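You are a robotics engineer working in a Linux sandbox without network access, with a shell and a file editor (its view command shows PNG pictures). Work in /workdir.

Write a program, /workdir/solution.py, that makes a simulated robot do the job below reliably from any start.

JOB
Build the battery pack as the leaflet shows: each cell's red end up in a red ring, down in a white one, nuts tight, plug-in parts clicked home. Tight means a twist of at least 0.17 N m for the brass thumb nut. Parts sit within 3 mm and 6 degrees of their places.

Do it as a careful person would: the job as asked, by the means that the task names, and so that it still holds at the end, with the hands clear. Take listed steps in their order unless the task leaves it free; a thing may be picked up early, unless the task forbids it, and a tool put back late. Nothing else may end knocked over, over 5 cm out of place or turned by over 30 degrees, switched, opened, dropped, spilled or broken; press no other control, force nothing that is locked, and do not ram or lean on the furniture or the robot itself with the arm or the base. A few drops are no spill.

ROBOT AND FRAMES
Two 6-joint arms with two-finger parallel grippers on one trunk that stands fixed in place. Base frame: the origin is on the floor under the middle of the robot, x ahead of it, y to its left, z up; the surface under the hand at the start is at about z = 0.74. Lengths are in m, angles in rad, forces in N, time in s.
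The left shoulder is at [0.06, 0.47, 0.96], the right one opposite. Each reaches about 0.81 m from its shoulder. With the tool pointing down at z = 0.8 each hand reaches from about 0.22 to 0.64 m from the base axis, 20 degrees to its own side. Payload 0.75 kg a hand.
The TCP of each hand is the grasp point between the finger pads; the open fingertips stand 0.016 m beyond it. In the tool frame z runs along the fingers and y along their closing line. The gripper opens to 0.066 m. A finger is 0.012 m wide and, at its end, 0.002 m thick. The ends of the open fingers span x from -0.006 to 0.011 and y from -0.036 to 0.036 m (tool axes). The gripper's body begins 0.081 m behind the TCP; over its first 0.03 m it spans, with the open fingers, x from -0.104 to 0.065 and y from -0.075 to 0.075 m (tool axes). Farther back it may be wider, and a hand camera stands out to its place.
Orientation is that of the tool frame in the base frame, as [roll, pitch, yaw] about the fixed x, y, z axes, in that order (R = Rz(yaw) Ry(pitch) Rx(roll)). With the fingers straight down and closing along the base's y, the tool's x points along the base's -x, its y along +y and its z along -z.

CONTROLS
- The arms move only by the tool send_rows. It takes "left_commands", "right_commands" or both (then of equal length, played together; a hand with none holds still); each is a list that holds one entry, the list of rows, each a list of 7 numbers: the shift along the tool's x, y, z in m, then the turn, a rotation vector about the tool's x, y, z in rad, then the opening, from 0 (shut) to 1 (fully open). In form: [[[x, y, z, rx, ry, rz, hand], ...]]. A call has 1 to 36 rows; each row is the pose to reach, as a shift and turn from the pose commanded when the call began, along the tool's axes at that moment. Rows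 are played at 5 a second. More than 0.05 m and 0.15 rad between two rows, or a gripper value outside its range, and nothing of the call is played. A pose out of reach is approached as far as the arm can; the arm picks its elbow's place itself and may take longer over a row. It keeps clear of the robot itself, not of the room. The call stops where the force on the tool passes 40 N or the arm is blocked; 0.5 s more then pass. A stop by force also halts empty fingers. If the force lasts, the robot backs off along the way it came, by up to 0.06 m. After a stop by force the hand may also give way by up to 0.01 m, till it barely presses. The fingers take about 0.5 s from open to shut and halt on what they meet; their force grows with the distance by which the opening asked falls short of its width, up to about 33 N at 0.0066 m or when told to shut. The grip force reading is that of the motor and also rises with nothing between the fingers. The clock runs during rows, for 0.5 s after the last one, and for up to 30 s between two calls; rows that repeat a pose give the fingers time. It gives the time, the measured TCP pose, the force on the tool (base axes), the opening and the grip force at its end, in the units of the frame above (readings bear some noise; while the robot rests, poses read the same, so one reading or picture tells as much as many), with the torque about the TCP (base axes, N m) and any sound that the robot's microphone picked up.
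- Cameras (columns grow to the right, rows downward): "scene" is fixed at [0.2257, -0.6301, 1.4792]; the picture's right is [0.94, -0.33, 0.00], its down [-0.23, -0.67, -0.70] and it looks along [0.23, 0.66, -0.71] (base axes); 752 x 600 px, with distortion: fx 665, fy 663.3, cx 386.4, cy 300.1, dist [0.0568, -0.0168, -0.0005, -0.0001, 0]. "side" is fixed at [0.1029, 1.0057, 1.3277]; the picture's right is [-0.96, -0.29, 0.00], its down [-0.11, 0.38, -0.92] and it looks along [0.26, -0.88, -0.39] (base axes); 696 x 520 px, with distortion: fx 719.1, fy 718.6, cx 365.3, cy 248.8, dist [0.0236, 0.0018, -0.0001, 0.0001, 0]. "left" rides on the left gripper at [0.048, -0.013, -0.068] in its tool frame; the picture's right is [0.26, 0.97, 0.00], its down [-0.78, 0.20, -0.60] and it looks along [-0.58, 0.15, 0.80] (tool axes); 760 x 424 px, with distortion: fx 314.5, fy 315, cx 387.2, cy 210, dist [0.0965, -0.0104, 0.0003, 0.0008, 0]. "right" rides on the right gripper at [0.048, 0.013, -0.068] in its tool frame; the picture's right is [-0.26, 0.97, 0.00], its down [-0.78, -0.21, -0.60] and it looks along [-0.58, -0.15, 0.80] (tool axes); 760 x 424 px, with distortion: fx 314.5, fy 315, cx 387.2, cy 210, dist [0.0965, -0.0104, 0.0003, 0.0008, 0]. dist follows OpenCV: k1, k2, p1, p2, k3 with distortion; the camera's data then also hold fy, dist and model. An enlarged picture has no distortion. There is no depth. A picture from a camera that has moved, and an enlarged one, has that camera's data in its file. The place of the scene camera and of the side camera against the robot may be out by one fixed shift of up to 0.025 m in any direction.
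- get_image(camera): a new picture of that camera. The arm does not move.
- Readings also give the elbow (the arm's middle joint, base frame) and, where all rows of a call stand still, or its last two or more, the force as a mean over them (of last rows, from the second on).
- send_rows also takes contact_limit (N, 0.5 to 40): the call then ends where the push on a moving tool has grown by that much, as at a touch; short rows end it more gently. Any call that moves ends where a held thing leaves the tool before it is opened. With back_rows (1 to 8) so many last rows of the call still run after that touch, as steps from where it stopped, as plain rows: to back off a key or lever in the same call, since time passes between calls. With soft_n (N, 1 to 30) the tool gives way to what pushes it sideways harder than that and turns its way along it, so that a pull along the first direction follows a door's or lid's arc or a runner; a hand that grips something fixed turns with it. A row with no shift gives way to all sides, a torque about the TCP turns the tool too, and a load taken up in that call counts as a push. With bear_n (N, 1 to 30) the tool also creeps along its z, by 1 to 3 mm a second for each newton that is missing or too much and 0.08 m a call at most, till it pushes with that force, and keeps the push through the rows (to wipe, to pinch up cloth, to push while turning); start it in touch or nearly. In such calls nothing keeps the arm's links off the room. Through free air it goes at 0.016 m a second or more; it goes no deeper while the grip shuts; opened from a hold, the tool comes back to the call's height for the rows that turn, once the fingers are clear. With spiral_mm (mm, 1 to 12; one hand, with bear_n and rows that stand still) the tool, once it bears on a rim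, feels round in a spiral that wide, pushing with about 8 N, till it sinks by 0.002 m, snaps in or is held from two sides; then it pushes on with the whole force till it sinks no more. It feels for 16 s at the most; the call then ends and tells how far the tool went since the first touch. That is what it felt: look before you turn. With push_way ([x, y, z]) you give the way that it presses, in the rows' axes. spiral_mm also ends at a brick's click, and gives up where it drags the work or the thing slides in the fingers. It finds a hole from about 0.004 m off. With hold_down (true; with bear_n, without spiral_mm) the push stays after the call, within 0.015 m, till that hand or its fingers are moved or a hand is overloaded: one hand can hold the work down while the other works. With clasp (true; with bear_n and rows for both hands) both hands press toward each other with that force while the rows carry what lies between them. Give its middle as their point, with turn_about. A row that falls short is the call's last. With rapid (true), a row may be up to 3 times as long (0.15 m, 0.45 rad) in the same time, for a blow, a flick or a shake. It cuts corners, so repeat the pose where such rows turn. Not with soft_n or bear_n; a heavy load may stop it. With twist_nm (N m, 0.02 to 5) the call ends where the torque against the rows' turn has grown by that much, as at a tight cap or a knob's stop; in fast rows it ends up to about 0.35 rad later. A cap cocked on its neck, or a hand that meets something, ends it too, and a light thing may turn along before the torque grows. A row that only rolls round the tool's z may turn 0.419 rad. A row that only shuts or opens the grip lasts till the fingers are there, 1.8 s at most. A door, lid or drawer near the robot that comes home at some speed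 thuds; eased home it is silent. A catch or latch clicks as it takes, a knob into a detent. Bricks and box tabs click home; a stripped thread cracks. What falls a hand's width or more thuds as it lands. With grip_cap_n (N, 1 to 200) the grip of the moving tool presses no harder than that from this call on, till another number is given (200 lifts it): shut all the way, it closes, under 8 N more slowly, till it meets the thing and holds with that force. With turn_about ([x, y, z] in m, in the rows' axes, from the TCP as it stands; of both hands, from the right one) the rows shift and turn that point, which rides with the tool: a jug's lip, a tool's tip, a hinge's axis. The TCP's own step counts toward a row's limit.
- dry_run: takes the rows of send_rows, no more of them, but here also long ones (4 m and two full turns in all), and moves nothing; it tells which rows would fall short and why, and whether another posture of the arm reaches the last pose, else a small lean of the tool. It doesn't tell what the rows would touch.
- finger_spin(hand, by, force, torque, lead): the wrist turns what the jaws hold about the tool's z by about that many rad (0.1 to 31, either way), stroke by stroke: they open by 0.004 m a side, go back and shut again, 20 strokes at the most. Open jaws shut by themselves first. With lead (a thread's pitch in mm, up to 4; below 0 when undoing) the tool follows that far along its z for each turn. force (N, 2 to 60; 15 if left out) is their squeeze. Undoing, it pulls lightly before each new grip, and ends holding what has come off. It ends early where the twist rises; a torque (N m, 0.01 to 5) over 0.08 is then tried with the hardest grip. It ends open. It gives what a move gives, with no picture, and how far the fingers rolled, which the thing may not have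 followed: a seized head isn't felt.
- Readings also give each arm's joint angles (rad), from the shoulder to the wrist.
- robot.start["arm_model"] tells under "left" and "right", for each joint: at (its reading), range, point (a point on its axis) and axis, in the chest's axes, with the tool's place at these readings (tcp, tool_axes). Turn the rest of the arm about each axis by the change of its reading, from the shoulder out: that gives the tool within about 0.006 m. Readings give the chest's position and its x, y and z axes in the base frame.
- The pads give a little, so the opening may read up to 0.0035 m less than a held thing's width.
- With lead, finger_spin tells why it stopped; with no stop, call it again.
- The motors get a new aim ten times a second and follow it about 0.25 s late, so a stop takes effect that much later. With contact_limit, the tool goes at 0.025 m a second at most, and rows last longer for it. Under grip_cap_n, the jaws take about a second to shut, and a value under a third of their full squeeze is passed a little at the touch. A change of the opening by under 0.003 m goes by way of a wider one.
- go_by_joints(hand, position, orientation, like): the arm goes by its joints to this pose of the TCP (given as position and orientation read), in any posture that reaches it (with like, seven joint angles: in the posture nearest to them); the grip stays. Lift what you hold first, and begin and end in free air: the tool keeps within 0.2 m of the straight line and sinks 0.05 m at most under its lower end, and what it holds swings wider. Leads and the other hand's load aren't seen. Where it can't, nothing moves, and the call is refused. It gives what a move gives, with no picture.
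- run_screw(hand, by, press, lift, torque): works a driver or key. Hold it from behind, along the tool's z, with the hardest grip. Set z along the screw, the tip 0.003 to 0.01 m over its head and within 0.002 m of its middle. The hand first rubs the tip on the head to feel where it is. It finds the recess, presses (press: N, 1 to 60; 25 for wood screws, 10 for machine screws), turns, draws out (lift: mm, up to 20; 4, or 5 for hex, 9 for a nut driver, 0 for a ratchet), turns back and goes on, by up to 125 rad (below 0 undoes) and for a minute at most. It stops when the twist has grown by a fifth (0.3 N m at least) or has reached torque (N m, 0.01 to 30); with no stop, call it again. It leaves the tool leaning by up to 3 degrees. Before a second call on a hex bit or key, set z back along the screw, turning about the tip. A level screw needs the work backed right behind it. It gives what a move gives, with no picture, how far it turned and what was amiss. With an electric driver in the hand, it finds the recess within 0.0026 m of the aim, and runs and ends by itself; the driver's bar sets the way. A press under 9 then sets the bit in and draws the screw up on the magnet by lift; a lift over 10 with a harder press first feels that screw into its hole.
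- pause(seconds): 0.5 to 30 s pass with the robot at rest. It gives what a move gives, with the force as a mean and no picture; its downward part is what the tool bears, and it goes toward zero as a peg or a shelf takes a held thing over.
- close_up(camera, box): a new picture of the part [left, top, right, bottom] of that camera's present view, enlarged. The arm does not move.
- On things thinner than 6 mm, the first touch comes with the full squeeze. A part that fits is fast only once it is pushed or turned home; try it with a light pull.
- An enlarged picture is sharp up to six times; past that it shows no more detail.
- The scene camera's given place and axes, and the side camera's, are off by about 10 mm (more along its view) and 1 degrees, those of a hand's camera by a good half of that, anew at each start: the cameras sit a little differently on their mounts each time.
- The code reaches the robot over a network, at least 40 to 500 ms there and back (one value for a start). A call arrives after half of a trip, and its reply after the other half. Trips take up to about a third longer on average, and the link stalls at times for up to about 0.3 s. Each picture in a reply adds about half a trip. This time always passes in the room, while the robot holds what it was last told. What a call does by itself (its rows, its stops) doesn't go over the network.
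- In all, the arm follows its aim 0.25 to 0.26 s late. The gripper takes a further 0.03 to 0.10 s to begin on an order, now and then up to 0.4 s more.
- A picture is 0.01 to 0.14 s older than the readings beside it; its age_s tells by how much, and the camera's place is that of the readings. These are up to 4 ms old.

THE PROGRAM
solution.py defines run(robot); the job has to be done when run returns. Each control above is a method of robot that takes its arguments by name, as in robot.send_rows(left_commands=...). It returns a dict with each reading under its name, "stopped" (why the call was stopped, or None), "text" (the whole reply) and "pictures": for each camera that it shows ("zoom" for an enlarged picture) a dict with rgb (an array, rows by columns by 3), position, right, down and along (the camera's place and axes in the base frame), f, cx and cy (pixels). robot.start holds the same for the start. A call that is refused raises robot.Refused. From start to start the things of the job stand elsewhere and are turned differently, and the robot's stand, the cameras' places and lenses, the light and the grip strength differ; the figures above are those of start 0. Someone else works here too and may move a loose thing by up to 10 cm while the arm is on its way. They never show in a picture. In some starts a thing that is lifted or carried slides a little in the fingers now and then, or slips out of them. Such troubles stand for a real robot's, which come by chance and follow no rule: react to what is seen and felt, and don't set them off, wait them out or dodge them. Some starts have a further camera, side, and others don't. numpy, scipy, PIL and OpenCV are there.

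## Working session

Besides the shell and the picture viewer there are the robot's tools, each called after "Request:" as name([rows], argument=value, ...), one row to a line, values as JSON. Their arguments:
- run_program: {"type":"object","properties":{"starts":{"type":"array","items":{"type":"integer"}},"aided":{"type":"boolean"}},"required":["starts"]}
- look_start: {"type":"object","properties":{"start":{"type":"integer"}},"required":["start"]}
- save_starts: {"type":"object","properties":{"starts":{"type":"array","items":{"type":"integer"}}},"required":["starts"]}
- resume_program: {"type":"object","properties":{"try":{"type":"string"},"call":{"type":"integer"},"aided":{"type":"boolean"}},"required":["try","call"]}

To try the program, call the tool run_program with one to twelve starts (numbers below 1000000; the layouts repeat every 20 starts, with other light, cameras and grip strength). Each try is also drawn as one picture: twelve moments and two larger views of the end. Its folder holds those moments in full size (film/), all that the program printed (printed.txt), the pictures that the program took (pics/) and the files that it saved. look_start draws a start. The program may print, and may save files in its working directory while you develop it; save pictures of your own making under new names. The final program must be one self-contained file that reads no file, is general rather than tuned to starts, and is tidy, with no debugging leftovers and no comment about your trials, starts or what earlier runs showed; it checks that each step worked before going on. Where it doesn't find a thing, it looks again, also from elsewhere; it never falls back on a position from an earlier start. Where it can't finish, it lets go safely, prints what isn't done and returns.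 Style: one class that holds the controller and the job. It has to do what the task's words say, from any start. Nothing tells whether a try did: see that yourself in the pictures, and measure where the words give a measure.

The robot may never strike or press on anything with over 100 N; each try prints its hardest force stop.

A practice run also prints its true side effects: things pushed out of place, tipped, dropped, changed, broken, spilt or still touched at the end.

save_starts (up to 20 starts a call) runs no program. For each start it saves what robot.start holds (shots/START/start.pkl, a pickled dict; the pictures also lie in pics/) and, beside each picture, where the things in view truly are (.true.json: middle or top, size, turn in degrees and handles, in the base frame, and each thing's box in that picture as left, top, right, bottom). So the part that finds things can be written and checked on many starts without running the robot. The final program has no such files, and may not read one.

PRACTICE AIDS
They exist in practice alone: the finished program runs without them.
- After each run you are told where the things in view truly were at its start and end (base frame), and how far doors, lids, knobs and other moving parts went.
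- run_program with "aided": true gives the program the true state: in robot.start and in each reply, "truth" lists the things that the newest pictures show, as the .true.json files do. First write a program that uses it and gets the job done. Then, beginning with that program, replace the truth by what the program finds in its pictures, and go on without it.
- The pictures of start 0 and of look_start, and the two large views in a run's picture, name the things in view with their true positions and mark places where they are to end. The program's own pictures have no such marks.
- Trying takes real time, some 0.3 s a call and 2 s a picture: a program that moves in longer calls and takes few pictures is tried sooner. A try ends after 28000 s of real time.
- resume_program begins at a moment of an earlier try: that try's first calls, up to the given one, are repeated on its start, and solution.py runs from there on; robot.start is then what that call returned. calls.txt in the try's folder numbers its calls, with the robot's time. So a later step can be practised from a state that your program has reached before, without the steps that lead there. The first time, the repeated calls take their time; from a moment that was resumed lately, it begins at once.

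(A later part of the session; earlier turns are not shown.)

```bash
cd /workdir; cat src/p6_control.py
```

```text
# ---------------------------------------------------------------------------- the job

TABLE = 0.74
COUNTS = {"cell": 8, "grid": 1, "plate": 2, "cover": 1, "nut": 2, "board": 1, "fuse": 1, "probe": 1}

ATTEMPTS = 8
APPROACH, RELEASE, RISE = 5 * MM, 2.5 * MM, 45 * MM
STROKE, PITCH, NEARLY_DOWN = 90 * DEG, 1 * MM, 0.9 * MM
# The twist (N m) that ends each stroke on a nut that is nearly down; a weak grip slips before the higher ones.
TWISTS, PROOFS = [0.26] * 7 + [0.22] * 2, [0.2] * 2 + [0.175] * 6
RELAY_SPOTS = [(0.385, 0), (0.385, 0.06), (0.385, -0.06), (0.345, 0.03), (0.345, -0.03), (0.42, 0.1), (0.42, -0.14)]
RETRIES = [(0, 0), (0, 0), (0.8, 0), (-0.8, 0), (0, 0.8), (0, -0.8)]
SLIM, WIDE, FASTENED = ("fuse", "probe"), ("grid", "cover"), ("nut", "board", "fuse", "probe")
# For each joint (rad): how far the command has to lead it against gravity, how far that varies in free air, the
# lead against friction, the step below which friction is left alone, and how freely it takes out a small miss.
SAG = 1e-3 * np.array([0, -16, -8, 0, 0, 0])
SLACK = 1e-3 * np.array([6, 8, 13, 11, 12, 12])
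FRICTION = 1e-3 * np.array([1.5, 12, 8, 4, 3, 3])
SLIGHT = 1e-3 * np.array([0.8, 2.5, 5, 4, 4, 5])
NIMBLE = 1e-3 * np.array([20, 3, 5, 10, 15, 30])


class PackBuilder:
    """Drives the two arms by what their cameras show and builds the pack."""

    def __init__(self, robot):
        self.robot, start = robot, robot.start
        chest = frame(start["chest position"], squared(start["chest axes"]))
        self.left, self.right = self.arms = [
            Record(side=side, chain=make_chain(start["arm_model"][side], chest), errors=np.zeros(18),
                   eye=None, lens=None, mat=COLOURS["mat"], held=None, grip=None, set_down=None,
                   opening=SPAN, adrift=True, free_sag=SAG)
            for side in ("left", "right")]
        self.take_readings(start)
        for arm in self.arms:
            arm.camera = inverse(arm.tool) @ make_view(start["pictures"][arm.side]).pose
        self.level, self.holder, self.home, self.last_seen = TABLE, None, None, None
        self.parts, self.stands, self.seats, self.clicks = [], [], [], 0

    # ------------------------------------------------------------------------ readings and rows

    def call(self, control, **arguments):
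        reply = getattr(self.robot, control)(**arguments)
        self.take_readings(reply)
        sounds = " ".join(line for line in reply["text"].splitlines() if line.startswith("heard"))
        self.clicks += "snap" in sounds or "click" in sounds
        return reply

    def check_loads(self):
        for arm in self.arms:
            if arm.held and arm.width < arm.held_width - 3 * MM:
                part, arm.held = arm.held, None
                self.forget(part, "slipped from the fingers")

    def forget(self, part, why):
        """Drop a part from what is known, so that it is looked for again."""
        self.parts = [other for other in self.parts if other is not part]
        self.last_seen = part.pose[:3, 3]
        raise RuntimeError(f"the {part.kind} {why}")

    def take_readings(self, reply):
        for arm in self.arms:
            if arm.side + "_position" in reply:
                axes = Rotation.from_euler("xyz", reply[arm.side + "_orientation"]).as_matrix()
                arm.width, arm.joints = reply[arm.side + "_gripper_width"], list(reply[arm.side + "_joint angles"])
                self.update_pose(arm, frame(reply[arm.side + "_position"], axes))

    def update_pose(self, arm, tool):
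        arm.tool, arm.angles = tool, joint_angles(arm.chain, tool)
        arm.pose = hand_pose(arm.chain, arm.errors, arm.angles)
        if arm.held:
            arm.held.pose = arm.pose @ arm.grip

    def other(self, arm):
        return self.left if arm is self.right else self.right

    def angles_for(self, arm, pose):
        return hand_angles(arm.chain, arm.errors, pose)

    def ease_at(self, arm, *poses):
        return min(ease(arm.chain, self.angles_for(arm, pose)) for pose in poses)

    def send(self, arm, aims, **options):
        """Play tool poses as rows, with more between them where they lie too far apart."""
        aims = [pose for last, aim in zip([arm.sent] + aims, aims) for pose in self.line(last, aim, 48 * MM, 0.145)]
        for first in range(0, len(aims), 36):
            changes = [inverse(arm.sent) @ aim for aim in aims[first:first + 36]]
            rows = [np.r_[change[:3, 3], turn_vector(change), arm.opening / SPAN].tolist() for change in changes]
            reply = self.call("send_rows", **{arm.side + "_commands": [rows]}, **options)
            arm.sent = aims[first:first + 36][-1]
            if reply["stopped"]:
                arm.sent, arm.adrift = self.led(arm, arm.angles), True
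                break
        self.check_loads()
        return reply

    def take_aim(self, arm):
        """Make the commanded pose known, at the start or after the robot has steered by itself. Needs free air."""
        arm.sag, arm.ways, arm.adrift = arm.free_sag, np.zeros(6), False
        arm.sent = forward(arm.chain, arm.angles + arm.sag)
        self.call("go_by_joints", hand=arm.side, position=arm.sent[:3, 3].tolist(), like=arm.joints,
                  orientation=Rotation.from_matrix(arm.sent[:3, :3]).as_euler("xyz").tolist())

    def led(self, arm, angles):
        """The pose to command so that the soft joints come to these angles."""
        return forward(arm.chain, angles + arm.sag + arm.ways * FRICTION)

    def drive(self, arm, path, learning=1.0, **options):
        """Take the arm through these angles; a share of what the move falls short by is added to the next."""
        aims, last = [], arm.angles
        for angles in path:
            moves = np.abs(angles - last) > SLIGHT
            arm.ways, last = np.where(moves, np.sign(angles - last), arm.ways), np.where(moves, angles, last)
            aims.append(self.led(arm, angles))
        reply = self.send(arm, aims + aims[-1:], **options)
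        if not reply["stopped"]:
            arm.sag = (arm.sag + learning * (path[-1] - arm.angles)).clip(SAG - 0.04, SAG + 0.04)
        return reply

    def line(self, start, end, stride, swing=None):
        """Poses along the straight way between two poses."""
        step = offset(start, end)
        number = int(max(length(step[:3]) / stride, length(step[3:]) / (swing or min(0.11, 8 * stride)))) + 1
        return [motion(step * k / number, start[:3, 3]) @ start for k in range(1, number + 1)]

    def sweep(self, arm, start, end, stride):
        """Poses on a straight way, with the hand turning as the joints allow."""
        first, last = self.angles_for(arm, start), self.angles_for(arm, end)
        turning = [hand_pose(arm.chain, arm.errors, angles) for angles in np.linspace(first, last, 9)]
        angle = 8 * max(length(offset(a, b)[3:]) for a, b in zip(turning, turning[1:]))
        number = int(max((length(end[:3, 3] - start[:3, 3]) + 0.1 * angle) / stride, 3.3 * 0.1 * angle / stride)) + 1
        return [frame(position, hand_pose(arm.chain, arm.errors, angles)[:3, :3]) for position, angles in
                zip(np.linspace(start[:3, 3], end[:3, 3], number + 1), np.linspace(first, last, number + 1))][1:]

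    def glide(self, arm, goal, stride=6 * MM, **options):
        path = [self.angles_for(arm, pose) for pose in self.line(arm.pose, goal, stride)]
        return self.drive(arm, path, **options)

    def correction(self, arm, goal, points, back):
        """The small change of the nimble joints that takes out the points' miss across the way back."""
        def misses(pose):
            miss = np.cross(place(goal, points) - place(pose, points), back)
            return np.r_[miss.ravel() / len(points) ** 0.5, offset(pose, goal)[3:] * 0.03]

        now = misses(arm.pose)
        rates = now - [misses(hand_pose(arm.chain, arm.errors, arm.angles + nudge)) for nudge in np.diag(NIMBLE)]
        return NIMBLE * np.linalg.solve(rates @ rates.T + (0.2 * MM) ** 2 * np.eye(6), rates @ now)

    def close_in(self, arm, goal, least, points=np.zeros((1, 3)), back=EZ, most=25 * MM, patience=2):
        """Come up to the goal in ever shorter steps that steer the points onto their line; gives the gap that stays.

        The big joints never turn back on this way, so their friction does not throw the hand about."""
        def gap_left():
            return (place(arm.pose, points) - place(goal, points)).mean(0) @ back

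        stalls, sag, clicks = 0, arm.sag, self.clicks
        while stalls < patience and gap_left() > 1 * MM and self.clicks == clicks:
            gap = gap_left()
            step = min(max(0.55 * gap, least), max(gap, 2 * MM), most)
            here, there = frame(gap * back) @ goal, frame((gap - step) * back) @ goal
            if step > 9 * MM:
                self.glide(arm, there)
            else:
                change = self.angles_for(arm, there) - self.angles_for(arm, here)
                change += 0.8 * self.correction(arm, goal, points, back)
                self.drive(arm, [arm.angles + share * change for share in (0.5, 1)])
            stalls, sag = (stalls + 1, sag) if gap - gap_left() < 0.35 * step else (0, arm.sag)
            self.note("  step", arm.side, step / MM, -steps(goal @ inverse(arm.pose), place(arm.pose, points).mean(0)) / U6, self.reply[arm.side + "_force"])
        arm.sag = sag
        return gap_left()

    def set_opening(self, arm, width):
        arm.opening = float(np.clip(width, 0, SPAN))
        self.send(arm, [arm.sent] * 2)

    def rest(self, arm, width=None, **options):
        """Stay put with no joint pulling either way, and set the opening."""
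        arm.ways, arm.sag = np.zeros(6), arm.sag.clip(arm.free_sag - SLACK, arm.free_sag + SLACK)
        arm.opening = arm.opening if width is None else float(np.clip(width, 0, SPAN))
        return self.send(arm, [self.led(arm, arm.angles)] * (1 if width is None else 5), **options)

    # ------------------------------------------------------------------------ getting about

    def bodies(self, *but):
        known = [self.holder] * (self.holder is not None) + self.stands + self.parts
        return [body for body in known if not any(body is skipped for skipped in but)]

    def room(self, pose, points, *but):
        """How far a hand at this pose, and the points that go with it, keep from the mat and from all on it."""
        points, bodies = place(pose, points), self.bodies(*but)
        tall = [corners(body) for body in bodies if body.pose[2, 3] + body.model.radius > self.level + 0.05]
        tall = np.concatenate([np.zeros((0, 3))] + tall)
        return min(points[:, 2].min() - self.level, clearance(points, bodies),
                   clearance(tall, [Record(model=PALM, pose=pose)]) - 4 * MM, 0.05)

    def outline(self, arm):
        """Points all over a hand and what it holds, in the hand's frame."""
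        points = hand_points(max(arm.width, arm.opening))
        return np.r_[points, place(arm.grip, arm.held.model.corners)] if arm.held else points

    def travel(self, arm, goal, alone=True):
        """Take the hand and what it holds to a pose in free air, over whatever is in the way."""
        if arm.adrift:
            self.take_aim(arm)
        points, carried = self.outline(arm), [each.held for each in self.arms]
        top = max(arm.pose[2, 3], goal[2, 3])
        routes = [(arm.pose, goal)] + [tuple(raised(end, top + rise - end[2, 3]) for end in (arm.pose, goal))
                                       for rise in np.arange(0, 0.2, 0.02)]
        for start, end in routes:
            crossing = [start] + self.sweep(arm, start, end, 12 * MM)
            if all(self.room(pose, points, *carried) > 14 * MM for pose in crossing):
                break
        else:
            raise RuntimeError("there is no free way for the hand")
        other = self.other(arm)
        gap = min(length(place(pose, -0.11 * EZ) - place(other.pose, -0.11 * EZ)) for pose in crossing)
        if alone and gap < 0.29:
            self.park(other)
        poses = self.line(arm.pose, start, 20 * MM) if start[2, 3] > arm.pose[2, 3] else []
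        poses += self.sweep(arm, start, end, 35 * MM)
        poses += self.line(end, goal, 20 * MM) if end[2, 3] > goal[2, 3] else []
        reply = self.drive(arm, [self.angles_for(arm, pose) for pose in poses])
        if reply["stopped"] or length(offset(arm.pose, goal)[:3]) > 25 * MM:
            raise RuntimeError(f"the {arm.side} hand was held up")
        arm.free_sag = (arm.free_sag + arm.sag) / 2

    def rise(self, arm, height=RISE):
        """Take the hand straight up, and once more if it has fallen short."""
        goal = raised(arm.pose, height)
        if not self.glide(arm, goal)["stopped"] and goal[2, 3] - arm.pose[2, 3] > 10 * MM:
            self.glide(arm, goal)

    def park(self, arm):
        shoulder = arm.chain.shoulder
        goal = pointing([shoulder[0] + 0.3, 0.72 * shoulder[1], self.level + 0.2], 0, 0)
        if arm.held:
            goal[:3, :3] = arm.pose[:3, :3]
        if length(goal[:3, 3] - arm.pose[:3, 3]) > 20 * MM:
            self.travel(arm, goal, alone=False)

    def outward(self, arm, point):
        return bearing(point - arm.chain.shoulder)

    def vantage(self, arm, point, yaw, tilt, distance, aside=0):
        """The hand's pose from which its camera sees the point clear of the fingers."""
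        pose = pointing(0, yaw, tilt)
        sight = unit(np.array([-np.tan(18 * DEG), np.tan(aside), 1]))
        pose[:3, 3] = point - pose[:3, :3] @ (arm.eye[:3, 3] + distance * sight)
        return pose

    def face(self, arm, point, yaws, distance, least_tilt=0, alone=True):
        """Bring the camera to look at the point, from one of the yaws and as steeply as the arm can."""
        for tilt in np.arange(least_tilt, 50 * DEG, 5 * DEG):
            for yaw in yaws:
                goal = self.vantage(arm, point, yaw, tilt, distance)
                if self.ease_at(arm, goal) > 0.2 and self.room(goal, hand_points(arm.opening)) > 15 * MM:
                    self.travel(arm, goal, alone)
                    return True
        return False

    # ------------------------------------------------------------------------ looking

    def look(self, arm, points=None, margin=10 * MM):
        """A picture from the hand's camera, enlarged to the points if there are any."""
        if points is not None:
            local = place(inverse(arm.pose @ arm.eye), points)
            flat = (local[:, :2] / np.maximum(local[:, 2:], 0.02)).clip(-1.2, 1.2)
            pixels = arm.lens.centre + arm.lens.focal * flat * (1 + arm.lens.bulge * length(flat)[:, None] ** 2)
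            scale = arm.lens.focal / local[:, 2].mean()
            half = np.maximum(np.ptp(pixels, axis=0) / 2 + scale * margin, arm.lens.size * scale * MM / 12)
            middle = (pixels.min(0) + pixels.max(0)) / 2
            box = np.r_[(middle - half).clip(0, arm.lens.size * 0.8),
                        (middle + half).clip(arm.lens.size * 0.2, arm.lens.size)]
            picture = self.call("close_up", camera=arm.side, box=box.astype(int).tolist())["pictures"]["zoom"]
        else:
            picture = self.call("get_image", camera=arm.side)["pictures"][arm.side]
        view = make_view(picture)
        self.update_pose(arm, view.pose @ inverse(arm.camera))
        view.pose = arm.pose @ arm.eye
        hide_fingers(view, arm.pose, arm.width, (1, -1))
        other = self.other(arm)
        if (place(inverse(view.pose) @ other.pose, on_finger(KNUCKLE, 1, 0))[:, 2] > 0.02).all():
            beside = place(inverse(other.pose), view.pose[:3, 3])[1]
            in_front = [side for side in (1, -1) if side * beside > 0.04 or not other.held]
            hide_fingers(view, other.pose, other.width, in_front)
        return view

    def fit(self, view, bodies, spread, doubt=None, pivot=None, least=0.45):
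        """Fit the bodies to the view and, where it bears that out, move them there."""
        pivot = bodies[0].pose[:3, 3] if pivot is None else pivot
        result = align(view, bodies, self.bodies(*bodies), pivot, spread)
        if doubt and result.share < 0.8:
            farther = align(view, bodies, self.bodies(*bodies), pivot, spread, doubt)
            result = farther if farther.count > 1.15 * result.count else result
        result.good = result.share > least and result.count > 12
        self.note("fit", view.name, bodies[0].kind, result.share, round(result.count), steps(result.change, pivot) / U6, np.sqrt(np.diag(result.spread)) / U6)
        for body in bodies if result.good else ():
            body.pose = result.change @ body.pose
        return result

    def find_camera(self, arm):
        """Learn from the fingers in a picture how the camera sits on the hand."""
        for attempt in range(4):
            picture = self.call("get_image", camera=arm.side)["pictures"][arm.side]
            view = make_view(picture)
            view.pose = inverse(TIPS) @ arm.camera
            hand, share = fit_fingers(view, arm.width)
            if share > 0.6:
                arm.eye = inverse(hand) @ view.pose
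                arm.lens = Record(focal=view.focal, centre=view.centre, bulge=picture["dist"][0],
                                  size=np.array(view.usable.shape[::-1]))
                return
            self.travel(arm, pointing([0.3 + 0.03 * attempt, 0.4 * arm.chain.shoulder[1], self.level + 0.2], 0, 0))
        raise RuntimeError(f"the {arm.side} camera does not show the fingers")

    def spots(self, near=None):
        """Places on the table to look at, row by row or outwards from a point."""
        spots = [np.array([x, y, self.level])
                 for x in (0.38, 0.5, 0.29) for y in (0.2, 0.1, 0, -0.13, -0.27, -0.38, 0.3)]
        return spots if near is None else sorted(spots, key=lambda spot: length(spot + 0.06 * EX - near))

    def find_holder(self):
        arm = self.right
        for spot in self.spots(np.array([0.55, -0.02, self.level])):
            if not self.face(arm, spot, [0, self.outward(arm, spot)], 0.33):
                continue
            view = self.look(arm)
            guess = Record(kind="holder", model=holder_model(["white"] * 8), pose=holder_guess(view, self.level))
            if guess.pose is None or not self.fit(view, [guess], leeway(12, 4), (12 * MM, 4 * DEG * EZ)).good:
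                continue
            self.holder = read_holder(view, guess.pose)
            if self.holder:
                self.holder.pose = upright(self.holder.pose[:3, 3], bearing(self.holder.pose[:3, 0]))
                return
        raise RuntimeError("the holder was not found")

    def calibrate(self, arm, number):
        """Learn the arm's errors from views of the holder in widely different postures."""
        centre, sights = place(self.holder.pose, 25 * MM * EZ), []
        goals = [self.vantage(arm, centre, self.outward(arm, centre) + yaw * DEG, tilt * DEG, distance, aside * DEG)
                 for yaw in range(-75, 76, 15) for tilt in (-10, 0, 10, 20, 30, 40)
                 for distance in (0.23, 0.28, 0.33) for aside in (-25, 0, 25)]
        goals = [goal for goal in goals if self.ease_at(arm, goal) > 0.2 and 0.14 < goal[2, 3] - self.level < 0.25
                 and goal[0, 3] < centre[0] + 0.02 and goal[1, 3] * np.sign(arm.chain.shoulder[1]) > -0.06]
        postures = np.array([self.angles_for(arm, goal) for goal in goals]) * (3, 2, 2, 1, 1, 0.6)
        order = [length(postures - postures.mean(0)).argmin()]
        while len(order) < min(number + 4, len(goals)):
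            order.append(length(postures[:, None] - postures[order]).min(1).argmax())
        for index in order[:1] + sorted(order[1:number], key=lambda k: postures[k, 5]) + order[number:]:
            self.travel(arm, goals[index])
            doubt = (35 * MM, 9 * DEG * EZ) if not sights else (15 * MM, 4 * DEG * EZ)
            view, seen = self.look(arm, corners(self.holder), doubt[0]), Record(**vars(self.holder))
            result = align(view, [seen], [], centre, leeway(20, 5), doubt)
            self.note("cal", arm.side, round(result.share, 2), steps(result.change, centre) / np.r_[[MM] * 3, [DEG] * 3])
            if result.share > 0.5:
                seen.pose = result.change @ seen.pose
                lever = np.eye(6)
                lever[:3, 3:] = np.cross(arm.pose[:3, 3] - centre, np.eye(3))
                sights.append(Record(angles=arm.angles, hand=inverse(seen.pose) @ arm.pose, weight=np.linalg.inv(
                    np.linalg.cholesky(lever @ result.spread @ lever.T + leeway(0.2, 0.08)))))
                self.solve_errors(arm, sights)
                centre = place(self.holder.pose, 25 * MM * EZ)
                colours = colours_at(view, place(seen.pose, np.insert(rim(oblong(190, 115), 5 * MM)[0], 2, 0, axis=1)))
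                arm.mat = np.median(colours, axis=0) if len(sights) == 1 else arm.mat
            if len(sights) == number:
                return
        if len(sights) < 4:
            raise RuntimeError(f"the {arm.side} camera does not show the holder well enough")

    def solve_errors(self, arm, sights):
        """Fit the arm's errors to the sights; the right arm's also settle where the holder stands."""
        sizes = np.r_[ERROR_SIZES, np.array([0.05, 0.05, 0.05, 0, 0, 0.2]) * (arm is self.right)]
        holder = self.holder.pose

        def misses(scaled):
            values = scaled * sizes
            moved = motion(values[18:], holder[:3, 3]) @ holder
            hands = [hand_pose(arm.chain, values[:18], sight.angles) for sight in sights]
            return np.concatenate([sight.weight @ offset(hand, moved @ sight.hand)
                                   for sight, hand in zip(sights, hands)] + [scaled])

        guess = np.r_[arm.errors / ERROR_SIZES, np.zeros(6)]
        result = least_squares(misses, guess, loss="soft_l1", f_scale=3, max_nfev=8)
        self.note("rms", np.sqrt((result.fun[:-24] ** 2).mean()).round(2))
        values = result.x * sizes
        arm.errors, self.holder.pose = values[:18], motion(values[18:], holder[:3, 3]) @ holder
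        self.level = self.holder.pose[2, 3]
        self.update_pose(arm, arm.tool)

    def missing(self, kind):
        return COUNTS[kind] - sum(part.kind == kind for part in self.parts)

    def examine(self, arm, part):
        """Look closely at a part that has fallen or been moved, and may lie aslant; tells whether it is there."""
        view, pivot, best = self.look(arm, corners(part), 15 * MM), part.pose[:3, 3], Record(good=False, count=0)
        slants = 15 * DEG * np.array([EX, -EX, EY, -EY])
        starts = [motion(np.r_[0.15 * part.model.radius * EZ, slant], pivot) @ part.pose for slant in slants]
        for pose, slack in [(part.pose, 0.6)] + [(pose, 6) for pose in [part.pose] + starts]:
            trial = Record(kind=part.kind, model=part.model, pose=pose)
            result = self.fit(view, [trial], leeway((4, 4, 1 + slack), (slack, slack, 8)), (10 * MM, 6 * DEG * EZ))
            if result.good and result.count > 1.15 * best.count:
                best, part.pose = result, trial.pose
        return best.good

    def survey(self, arm):
        """Take note of the parts in the hand's view that are not known yet."""
        view = self.look(arm)
        for kind in COUNTS:
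            for pose in sightings(view, kind, self.level, arm.mat) if self.missing(kind) else ():
                if clearance(pose[None, :3, 3], [self.holder] + self.parts) < 6 * MM:
                    continue
                trials = [Record(kind=kind, model=MODELS[kind], pose=pose @ upright(0, yaw), seat=None)
                          for yaw in ((0, np.pi) if kind in ("cover", "board") else (0,))]
                off_rails = kind in WIDE and self.seats
                spread = leeway((4, 4, 5), (3, 3, 8)) if off_rails else leeway((4, 4, 1), (0.5, 0.5, 8))
                results = [self.fit(view, [trial], spread, (6 * MM, 5 * DEG * EZ), least=0.4) for trial in trials]
                result, part = max(zip(results, trials), key=lambda pair: pair[0].share)
                self.note("seen", kind, part.pose[:3, 3] / MM, round(bearing(part.pose[:3, 1]) / DEG), [round(r.share, 2) for r in results])
                if self.missing(kind) and (self.examine(arm, part) if self.seats else result.good):
                    self.parts.append(part)
                    if kind in STANDS and not self.seats:
                        self.stands.append(Record(model=STANDS[kind], pose=part.pose))

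    def search_parts(self, kinds, near=None):
        """Look over the table until no part of these kinds is missing; tells whether that came about."""
        for swing in (0, 1):
            for spot in self.spots(near):
                if not any(self.missing(kind) for kind in kinds):
                    return True
                arm = self.left if spot[1] > 0 else self.right
                if not arm.held and self.face(arm, spot, [swing * self.outward(arm, spot)], 0.33 - 0.05 * swing):
                    self.survey(arm)
        return not any(self.missing(kind) for kind in kinds)

    def prepare(self):
        for arm in self.arms:
            self.find_camera(arm)
        self.find_holder()
        self.calibrate(self.right, 8)
        self.calibrate(self.left, 6)
        self.search_parts(COUNTS)
```

```bash
cd /workdir; cat src/p8_fasten.py src/p9_job.py
```

```text
    # ------------------------------------------------------------------------ nuts

    def swing(self, arm, hand, nut, start, end, shift=np.zeros(3), hop=0, **options):
        """Take the hand round the nut's axis as the thread leads, from this pose turned by one angle to another.

        On its way it moves aside by the shift, and it is higher by the hop in the middle."""
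        poses = []
        for share in np.linspace(0, 1, 15)[1:]:
            angle = start + share * (end - start)
            way = share * shift + (PITCH * angle / (2 * np.pi) + hop * np.sin(np.pi * share)) * EZ
            poses.append(motion(np.r_[way, angle * EZ], nut.pose[:3, 3]) @ hand)
        return self.drive(arm, [self.angles_for(arm, pose) for pose in poses], **options)

    def stroke(self, arm, seat, nut, push=0, **options):
        """Turn the gripped nut clockwise, drawing the pack back to where it stood as it tends to creep away."""
        astray = (self.home @ seat.local - self.holder.pose @ seat.local)[:3, 3] * (1, 1, 0)
        draw = unit(astray) * min(0.6 * length(astray), 3 * MM)
        return self.swing(arm, raised(arm.pose, -push), nut, 0, -STROKE, draw, learning=0, **options)

    def start_nut(self, arm, seat, aim, points):
        """Press the nut lightly on its stud and, if a picture shows it centred there, give it a first stroke."""
        for height in (FITTINGS["nut"].entry, 3 * MM):
            self.close_in(arm, raised(aim, height), 2.5 * MM, points)
        miss = (arm.held.pose - self.line_up(arm, seat) @ arm.grip)[:3, 3]
        self.note("nut pressed", miss / MM)
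        if length(miss[:2]) > 2.5 * MM:
            return False
        self.stroke(arm, seat, arm.held, 3 * MM)
        seat.height = FITTINGS["nut"].entry - PITCH
        return True

    def sight_nut(self, arm, seat):
        """Look at a nut on its stud and measure how high it still stands above the cover."""
        nut = seat.part
        view = self.look_at_seat(arm, seat, nut)
        seated = self.sight_seat(view, seat, nut)
        nut.pose = raised(seated, seat.height)
        if not self.fit(view, [nut], leeway((0.4, 0.4, 1), 0.5), (3 * MM, 0 * EZ), least=0.35).good:
            raise RuntimeError("the nut is not seen on its stud")
        seat.height = nut.pose[2, 3] - seated[2, 3]

    def regrips(self, seat):
        """Bring a hand to a started nut; yields the arm each time that its open fingers stand round it for a stroke."""
        nut = seat.part
        hold = self.best_hold(nut, self.targets(seat), turning=True)
        if hold.merit == -np.inf:
            raise RuntimeError("the nut is out of reach")
        arm = hold.arm
        start = self.best_goal(arm, nut, hold.grip, hold.width, self.targets(seat), turning=True)[1]
        start = frame(-(start @ hold.grip)[:3, 3]) @ start
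        self.note("tighten", arm.side, hold.merit, np.arccos(abs(start[2, 2])) / DEG, bearing(start[:3, 1]) / DEG - 90)
        arm.opening = hold.width + 7.5 * MM
        self.travel(arm, upright(nut.pose[:3, 3] + 35 * MM * EZ, -STROKE) @ start)
        self.sight_nut(arm, seat)
        self.close_in(arm, upright(nut.pose[:3, 3] + 2 * MM * EZ, -STROKE) @ start, 6 * MM)
        misses = 0
        while misses < 8:
            hop = max(4 * MM - seat.height, 0)
            self.swing(arm, frame(nut.pose[:3, 3]) @ start, nut, -STROKE, 0, hop=hop, learning=0.4)
            self.sight_nut(arm, seat)
            miss = (inverse(arm.pose) @ frame(nut.pose[:3, 3]) @ start)[:3, 3]
            self.note("REGRIP height", seat.height / MM, "miss", miss / MM, "holder", self.holder.pose[:2, 3] / MM, bearing(self.holder.pose[:3, 0]) / DEG, "sag", arm.sag * 1e3)
            misses = misses + 1 if length(miss / (2.5, 1.8, 2.5)) > 1 * MM else 0
            if misses:
                self.swing(arm, frame(nut.pose[:3, 3]) @ start, nut, 0, -STROKE, hop=hop, learning=0)
            else:
                yield arm
        raise RuntimeError("the fingers do not get round the nut")

    def turn_nut(self, arm, seat, **options):
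        """Grip the nut, give it a stroke and let go; tells whether the stroke was stopped."""
        opening = arm.opening
        self.set_opening(arm, 0)
        if abs(arm.width - HOLDS["nut"][0][0]) > 3.5 * MM:
            raise RuntimeError("the fingers missed the nut")
        reply = self.stroke(arm, seat, seat.part, 2 * MM * (seat.height > 6 * MM), **options)
        self.note("STROKE", reply[arm.side + "_force"], list(reply[arm.side + "_ft_torque"]), reply[arm.side + "_grip_force"], options, reply["stopped"])
        self.set_opening(arm, opening)
        return bool(reply["stopped"])

    def run_down(self, seat):
        """Turn a started nut until it is seen just above the cover, or to sink no more close to it."""
        heights = []
        for arm in self.regrips(seat):
            heights.append(seat.height)
            stays = len(heights) > 8 and np.mean(heights[-9:-6]) - np.mean(heights[-3:]) < PITCH / 2
            if np.mean(heights[-2:]) < NEARLY_DOWN + stays * 1.2 * MM:
                return self.rise(arm)
            if len(heights) > 12 and np.mean(heights[-13:-10]) - np.mean(heights[-3:]) < PITCH:
                raise RuntimeError("the nut does not go down")
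            self.turn_nut(arm, seat)

    def tighten(self, seat, twists):
        """Turn a nut that is down until one of the twists, each tried for one stroke, is reached."""
        for twist, arm in zip(twists, self.regrips(seat)):
            seat.tight = self.turn_nut(arm, seat, twist_nm=twist)
            if seat.tight:
                break
        self.note("TIGHT", seat.tight)
        self.rise(arm)

    # ------------------------------------------------------------------------ plug-in parts

    def bear_down(self, arm, force, rows, **options):
        """Let the robot press the hand straight down with a force."""
        lower = forward(arm.chain, self.angles_for(arm, raised(arm.pose, -5 * MM)))
        way = unit((inverse(arm.tool) @ lower)[:3, 3])
        self.send(arm, [arm.sent] * rows, bear_n=force, push_way=way.tolist(), **options)
        arm.sent, arm.adrift = self.led(arm, arm.angles), True

    def plug_in(self, arm, seat, aim, points):
        """Bring a part right over its socket, let it feel its way in and press it; tells whether it clicked home."""
        def miss():
            return (place(arm.pose, points) - place(aim, points)).mean(0)

        clicks, entry = self.clicks, FITTINGS[seat.kind].entry
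        for again in range(3):
            if again:
                self.rise(arm, 12 * MM)
            self.close_in(arm, raised(aim, entry + 0.7 * MM), 2.5 * MM, points)
            if length(miss()[:2]) < 1.1 * MM:
                break
        self.note("entry")
        self.bear_down(arm, 12, 2, spiral_mm=3)
        self.note("felt", miss() / MM, self.clicks - clicks)
        if self.clicks == clicks and length(miss()[:2]) < 4 * MM and miss()[2] < entry - 2.5 * MM:
            self.bear_down(arm, 22, 12)
            self.note("pressed", miss() / MM, self.clicks - clicks)
        return self.clicks > clicks

    # ------------------------------------------------------------------------ the whole job

    def fill(self, seat):
        self.note("SEAT", seat.kind, seat.local[:3, 3] / MM, seat.local[2, 2])
        arm = self.fetch(seat)
        self.insert(arm, seat)
        self.leave(arm, seat)

    def withdraw(self, arm):
        """Back a hand out of whatever it was at; fingers that hold no part are opened first."""
        self.rest(arm, None if arm.held else arm.width + 7 * MM)
        if self.room(arm.pose, self.outline(arm), arm.held) < 15 * MM:
            self.rise(arm)

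    def find_pack(self):
        """Look whether the pack still stands where it did, and follow it if it has been moved."""
        point, pack = place(self.holder.pose, 40 * MM * EZ), self.pack()
        on_mat = leeway((10, 10, 0.05), (0.01, 0.01, 5))
        for swing in (0, 0.7, -0.7):
            for arm in (arm for arm in self.arms if not arm.held):
                if not self.face(arm, point, [self.outward(arm, point) + swing], 0.3):
                    continue
                if self.fit(self.look(arm, corners(self.holder), 40 * MM), pack, on_mat, (30 * MM, 9 * DEG * EZ)).good:
                    return
                if self.fit(self.look(arm), pack, on_mat, (110 * MM, 25 * DEG * EZ)).good:
                    return
        raise RuntimeError("the pack is not found")

    def recover(self):
        """Get the hands clear and bring what is known of the table up to date."""
        for arm in sorted(self.arms, key=lambda arm: arm.held is not None):
            self.withdraw(arm)
        self.find_pack()
        self.search_parts(COUNTS, self.last_seen)

    def persist(self, step, *arguments):
        """Carry a step out, and again after each trouble with it."""
        for attempt in range(ATTEMPTS):
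            try:
                if attempt and self.seats:
                    self.recover()
                return step(*arguments)
            except Exception as trouble:
                self.note("TROUBLE", trouble if isinstance(trouble, RuntimeError) else traceback.format_exc())
                print(f"Trouble: {trouble}.")
                last = trouble
        raise last

    def clear_hand(self, arm):
        """Put down what a hand still holds, as it is held, and draw the hand back."""
        self.withdraw(arm)
        if arm.held:
            part = arm.held
            low = part.pose[2, 3] - corners(part)[:, 2].min()
            poses = [frame((x, y, self.level + low), part.pose[:3, :3]) for x, y in RELAY_SPOTS]
            rooms = [min(clearance(place(pose, part.model.corners), self.bodies(part)), 0.02)
                     + min(self.room(pose @ inverse(arm.grip), PALM.corners, part), 0) for pose in poses]
            target = poses[np.argmax(rooms)]
            self.travel(arm, raised(target @ inverse(arm.grip), 35 * MM))
            self.close_in(arm, raised(target @ inverse(arm.grip), -5 * MM), 4 * MM)
            self.let_go(arm, 15 * MM)
            self.rise(arm)
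        self.park(arm)

    def fasten(self, nuts):
        """Run both nuts down before either is tightened, so that the cover stays level; then check each once more."""
        for nut in nuts:
            self.persist(self.run_down, nut)
        self.checkpoint("down")
        for twists in (TWISTS + PROOFS, PROOFS):
            for nut in reversed(nuts):
                self.persist(self.tighten, nut, twists)
        self.checkpoint("tight")

    def assemble(self):
        nuts = [seat for seat in self.seats if seat.kind == "nut"]
        for seat in self.seats:
            if seat.part is None:
                self.persist(self.fill, seat)
                self.checkpoint("seat%d" % [s is seat for s in self.seats].index(True))
            if seat is nuts[-1] and not seat.tight:
                self.fasten(nuts)

    def build(self):
        try:
            self.persist(self.prepare)
            self.seats, self.home = self.list_seats(), self.holder.pose
            self.checkpoint("prepared")
            self.assemble()
        except Exception as trouble:
            print(f"Stopped because {trouble}.")
        for arm in self.arms:
            try:
                self.clear_hand(arm)
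            except Exception as trouble:
                print(f"The {arm.side} hand is not drawn back because {trouble}.")
        undone = [f"{seat.kind} not set in" for seat in self.seats if seat.part is None]
        undone += ["nut not proved tight" for seat in self.seats if seat.kind == "nut" and seat.part and not seat.tight]
        print("The pack is built." if self.seats and not undone else "Not done: " + (", ".join(undone) or "all of it"))
```

```bash
cd /workdir; cat src/p1_geom.py src/p2_models.py
```

```text
from types import SimpleNamespace as Record

import cv2
import numpy as np
from scipy.optimize import least_squares
from scipy.spatial.transform import Rotation

MM = 0.001
DEG = np.pi / 180
EX, EY, EZ = np.eye(3)


# ---------------------------------------------------------------------------- rigid motions

def turn(vector):
    return cv2.Rodrigues(np.array(vector, float))[0]


def turn_vector(matrix):
    return Rotation.from_matrix(matrix[:3, :3]).as_rotvec()


def squared(axes):
    """The rotation nearest to three rounded axes."""
    left, _, right = np.linalg.svd(np.array(axes, float).T)
    return left @ right


def frame(position=(0, 0, 0), axes=None):
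    pose = np.eye(4)
    pose[:3, 3] = position
    if axes is not None:
        pose[:3, :3] = axes
    return pose


def upright(position, yaw):
    return frame(position, turn(yaw * EZ))


def raised(pose, height):
    return frame(height * EZ) @ pose


def inverse(pose):
    return frame(-pose[:3, :3].T @ pose[:3, 3], pose[:3, :3].T)


def place(pose, points):
    return np.asarray(points, float) @ pose[:3, :3].T + pose[:3, 3]


def length(vector):
    return np.linalg.norm(vector, axis=-1)


def unit(vector):
    return vector / np.maximum(length(vector), 1e-12)[..., None]


def bearing(vector):
    return np.arctan2(vector[1], vector[0])


def wrapped(angle):
    return (angle + np.pi) % (2 * np.pi) - np.pi


def motion(step, pivot):
    """The motion that turns by step[3:] about the pivot and shifts by step[:3]."""
    axes = turn(step[3:])
    return frame(pivot - axes @ pivot + step[:3], axes)


def steps(change, pivot):
    """The six numbers from which motion() makes this change."""
    return np.r_[place(change, pivot) - pivot, turn_vector(change)]


def offset(start, end):
    """The shift and the turn, in base axes, that lead from one pose to another."""
    return steps(end @ inverse(start), start[:3, 3])


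def leeway(shifts, turns, axes=np.eye(3)):
    """The covariance of a motion with these deviations (mm, degrees) along and about the axes."""
    scaled = np.kron(np.eye(2), axes) * np.r_[np.ones(3) * shifts * MM, np.ones(3) * turns * DEG]
    return scaled @ scaled.T
# ---------------------------------------------------------------------------- the parts

COLOURS = {
    "mat": (132, 106, 74), "black": (36, 36, 38), "red": (185, 55, 52), "white": (190, 190, 186),
    "alloy": (165, 165, 170), "steel": (140, 138, 135), "yellow": (195, 160, 40), "teal": (55, 165, 170),
    "blue": (45, 80, 155), "sky": (50, 130, 205), "brass": (175, 135, 45), "bore": (70, 42, 15),
    "copper": (200, 112, 58), "green": (38, 105, 44), "navy": (32, 58, 100), "board": (160, 38, 36),
    "grey": (88, 90, 96),
}
OPPONENT = np.array([[1 / 3, 1 / 3, 1 / 3], [1.2, -1.2, 0], [0.5, 0.5, -1]], np.float32)
PAINTS = list(COLOURS)
PAINT_COLOURS = np.array([np.multiply(COLOURS[name], shade) for name in PAINTS for shade in (1, 0.68)]) @ OPPONENT.T


def disc(diameter, x=0, y=0):
    return tuple(MM * np.array([x, y, diameter / 2, diameter / 2, diameter / 2]))


def oblong(long_side, short_side, x=0, y=0, corner=0):
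    return tuple(MM * np.array([x, y, long_side / 2, short_side / 2, corner]))


def rim(shape, spacing):
    """Points along a shape's rim, with its direction at each."""
    x, y, half_x, half_y, corner = shape
    if corner >= max(half_x, half_y):
        angle = np.linspace(0, 2 * np.pi, int(max(12, 2 * np.pi * corner / spacing)), endpoint=False)
        out = np.c_[np.cos(angle), np.sin(angle)]
        return out * corner + (x, y), out[:, ::-1] * (-1, 1)
    points, ways = [], []
    for way, half, aside in (((1, 0), half_x, half_y), ((0, 1), half_y, half_x)):
        number = int(max(2, 2 * (half - corner) / spacing))
        along = ((np.arange(number) + 0.5) / number * 2 - 1) * (half - corner - 0.3 * MM)
        for side in (1, -1):
            points.append(np.outer(along, way) + side * aside * np.array(way[::-1]) + (x, y))
            ways.append(np.tile(way, (number, 1)))
    return np.concatenate(points), np.concatenate(ways)


def solid(paint, shape, bottom, top, holes=(), edges="top bottom walls holes"):
    """An upright prism; edges names those of its edges that are looked for in pictures."""
    return Record(paint=paint, shape=shape, bottom=bottom * MM, top=top * MM, holes=list(holes), edges=edges)


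def mark(paint, shape, height, holes=()):
    return solid(paint, shape, height - 0.05, height + 0.05, holes, "top holes")


def model(spacing, *solids):
    """A part made of prisms, with points on its edges every so many millimetres."""
    points, ways, outer = [np.zeros((0, 3))], [np.zeros((0, 3))], []
    for piece in solids:
        rims = [(piece.shape, getattr(piece, face)) for face in ("top", "bottom") if face in piece.edges]
        rims += [(hole, piece.top) for hole in piece.holes if "holes" in piece.edges]
        for shape, height in rims:
            flat, way = rim(shape, spacing * MM)
            points.append(np.c_[flat, np.full(len(flat), height)])
            ways.append(np.c_[way, np.zeros(len(way))])
        number = int(max(2, (piece.top - piece.bottom) / (spacing * MM))) * ("walls" in piece.edges)
        piece.levels = piece.bottom + (np.arange(number) + 0.5) / max(number, 1) * (piece.top - piece.bottom)
        outer += [(x, y, z) for x, y in rim(piece.shape, 8 * MM)[0] for z in (piece.bottom, piece.top)]
    return Record(solids=solids, points=np.concatenate(points), ways=np.concatenate(ways),
                  corners=np.array(outer), radius=length(outer).max() + 4 * MM)


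POCKETS = [(x, y) for x in (-43, -17, 17, 43) for y in (-17, 17)]
STUDS = (-72, 72)
RING_LEVEL = 32


def holder_model(ring_paints):
    return model(
        2.5, solid("alloy", oblong(171.2, 95.3), 0, 9.3, edges="top bottom"),
        solid("black", oblong(117.7, 65.5, corner=4), 9.3, RING_LEVEL, [disc(19, *pocket) for pocket in POCKETS],
              "top bottom walls"),
        solid("yellow", oblong(22, 11.8, -62, -40, 1), 9.3, 18.1),
        *(mark(paint, disc(25, *pocket), RING_LEVEL, [disc(21, *pocket)])
          for paint, pocket in zip(ring_paints, POCKETS)),
        *(solid("steel", disc(12, x), 9.3, 61.5, edges="top walls") for x in STUDS),
        *(solid("steel", disc(5.9, x), 61.5, 105, edges="walls") for x in STUDS))


MODELS = {
    "cell": model(1.5, solid("teal", disc(18.25), -31.5, 31.5),
                  solid("red", disc(15), 31.5, 32.3, edges="top"), solid("steel", disc(6.8), 32.3, 32.8, edges="top"),
                  solid("steel", disc(12.7), -31.8, -31.5, edges="bottom")),
    "grid": model(2.5, solid("white", oblong(164, 59, corner=5), 0.15, 7.85,
                             [disc(19.1, *pocket) for pocket in POCKETS] + [disc(7, x) for x in STUDS]),
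                  *(solid("white", disc(5, x), 7.85, 21, edges="top walls") for x, _ in POCKETS[::2])),
    "plate": model(1.5, solid("copper", oblong(44, 52, corner=4), 0, 2.8, [disc(6.1, x) for x in (-13, 13)]),
                   solid("black", oblong(10.4, 41.3), 2.8, 14.7)),
    "cover": model(2, solid("blue", oblong(164, 59, corner=5), 0.15, 7.85,
                            [disc(6.9, x) for x in STUDS] + [disc(5.6, 0, -14)]),
                   mark("white", oblong(40.2, 9.1, -33.9, -18), 7.9),
                   solid("black", oblong(37.2, 9.1, 33.3, 8), 7.85, 17),
                   solid("black", oblong(20.6, 7.1, -36, 8), 7.85, 17)),
    "nut": model(1.5, solid("brass", disc(24.4), 4.4, 12), solid("brass", disc(12), 0, 4.4, edges=""),
                 solid("brass", disc(22.6), 12, 13, edges="top"), mark("bore", disc(6.55), 13)),
    "board": model(1.2, solid("board", oblong(46, 30), -1.5, 0),
                   solid("alloy", oblong(29.9, 9.85, 0, 8), 0, 7.05, edges=""),
                   solid("alloy", oblong(29.9, 8.85, 0, 7.5), 0, 7.05, edges="top"),
                   solid("black", oblong(10.1, 4, -7.9, -9.1), 0, 1.5),
                   solid("black", oblong(5.2, 4, 10, -9.1), 0, 1.5),
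                   solid("black", oblong(12.6, 5, -11), -11.2, -1.5, edges=""),
                   solid("black", oblong(7.5, 5, 12), -11.2, -1.5, edges="")),
    "fuse": model(0.8, solid("navy", oblong(18.4, 4.4), 6.7, 16.3, edges="bottom walls"),
                  solid("navy", oblong(19.1, 5.1), 16.3, 18.6, edges="walls"), mark("sky", oblong(19.1, 5.1), 18.65),
                  *(solid("steel", oblong(5.2, 1, x), 0, 6.7, edges="bottom walls") for x in (-4.65, 4.65))),
    "probe": model(1, solid("green", disc(13), 24, 43.2), solid("steel", disc(5), 0, 24, edges="")),
}

# How high above the mat a part's frame lies in the supply, and what it rests on there (in its own frame).
REST = {"cell": 9.3, "grid": 10, "plate": 0, "cover": 10, "nut": 0, "board": 13.8, "fuse": 4, "probe": 2}
RAILS = model(3, *(solid("mat", oblong(6, 70, x), -10, 0) for x in (-60, 60)))
STANDS = {"grid": RAILS, "cover": RAILS,
          "board": model(3, solid("grey", oblong(42, 14), -13.8, -4)),
          "fuse": model(3, solid("grey", oblong(25.4, 11.9), -4, 5.9)),
          "probe": model(3, solid("grey", oblong(17.6, 17.6), -2, 24))}


def holds(width, places, bearings, drawback=0):
    """Ways to grip a part, in its frame: the width between the pads, their middle (mm) and the hand's bearing."""
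    return [(width * MM, MM * np.array(middle), yaw * DEG, drawback) for middle in places for yaw in bearings]


ALL_ROUND = range(0, 360, 15)
LYING = frame(axes=turn(np.pi / 2 * EY))
SLAB_HOLDS = holds(59, [(0, 0, 4.5)], (0, 180)) + holds(59, [(x, 0, 8.5) for x in (0, 15, -15)], (0, 180), 0.8)
HOLDS = {
    "cell": holds(18.25, [(0, 0, 0)], (0, 180)),
    "grid": SLAB_HOLDS,
    "cover": SLAB_HOLDS,
    "plate": holds(10.4, [(0, y, 11.5) for y in (0, 11, -11)], (90, 270)) + holds(41.3, [(0, 0, 11)], (0, 180), 0.2),
    "nut": holds(24, [(0, 0, 9.5)], ALL_ROUND),
    "board": holds(30, [(0, 8, 6.5)], (90, 270)) + holds(10, [(0, 8, 6.5)], (0, 180), 0.2),
    "fuse": holds(19, [(0, 0, 17)], (90, 270)) + holds(5, [(0, 0, 17)], (0, 180), 0.2),
    "probe": holds(13, [(0, 0, 38)], ALL_ROUND),
}


def fitting(base, turns, entry, points):
    """How a part goes in: what carries it, the turns (degrees) that leave it the same, how high above its seat it
    first meets anything, and the points of it (mm) that have to line up."""
    return Record(base=base, turns=np.array(turns) * DEG, entry=entry * MM, points=MM * np.array(points, float))


FITTINGS = {
    "cell": fitting("holder", ALL_ROUND, 21.5, [(0, 0, -32)]),
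    "grid": fitting("holder", (0, 180), 43, [(x, 0, 0) for x in STUDS]),
    "plate": fitting("grid", (0, 180), 9, [(x, 0, 0) for x in (-13, 13)]),
    "cover": fitting("holder", (0,), 15, [(x, 0, 0) for x in STUDS]),
    "nut": fitting("holder", ALL_ROUND, 7, [(0, 0, 0)]),
    "board": fitting("cover", (0,), 7, [(x, 0, -11) for x in (-11, 12)]),
    "fuse": fitting("cover", (0, 180), 7, [(x, 0, 0) for x in (-5, 5)]),
    "probe": fitting("cover", ALL_ROUND, 24, [(0, 0, 0)]),
}
# The seats that follow the cells', in the leaflet's order, each in the frame of what carries it (mm).
SEATS = [("grid", (0, 0, 62)), ("plate", (-30, 0, 13)), ("plate", (30, 0, 13)), ("cover", (0, 0, 90)),
         ("nut", (STUDS[0], 0, 98)), ("nut", (STUDS[1], 0, 98)),
         ("board", (34, 8, 21)), ("fuse", (-36.2, 8, 10.3)), ("probe", (0, -14, -16))]


def corners(body):
    return place(body.pose, body.model.corners)


def clearance(points, bodies):
    """The least distance from the points to the bodies, below zero where they go in."""
    least = np.inf
    for body in bodies:
        local = place(inverse(body.pose), points[length(points - body.pose[:3, 3]) < body.model.radius + 0.05])
        for piece in body.model.solids if len(local) else ():
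            x, y, half_x, half_y, corner = piece.shape
            out = np.abs(local[:, :2] - (x, y)) - (half_x - corner, half_y - corner)
            aside = length(np.maximum(out, 0)) + np.minimum(out.max(1), 0) - corner
            out = np.c_[aside, np.maximum(piece.bottom - local[:, 2], local[:, 2] - piece.top)]
            least = min(least, (length(np.maximum(out, 0)) + np.minimum(out.max(1), 0)).min())
    return least
```

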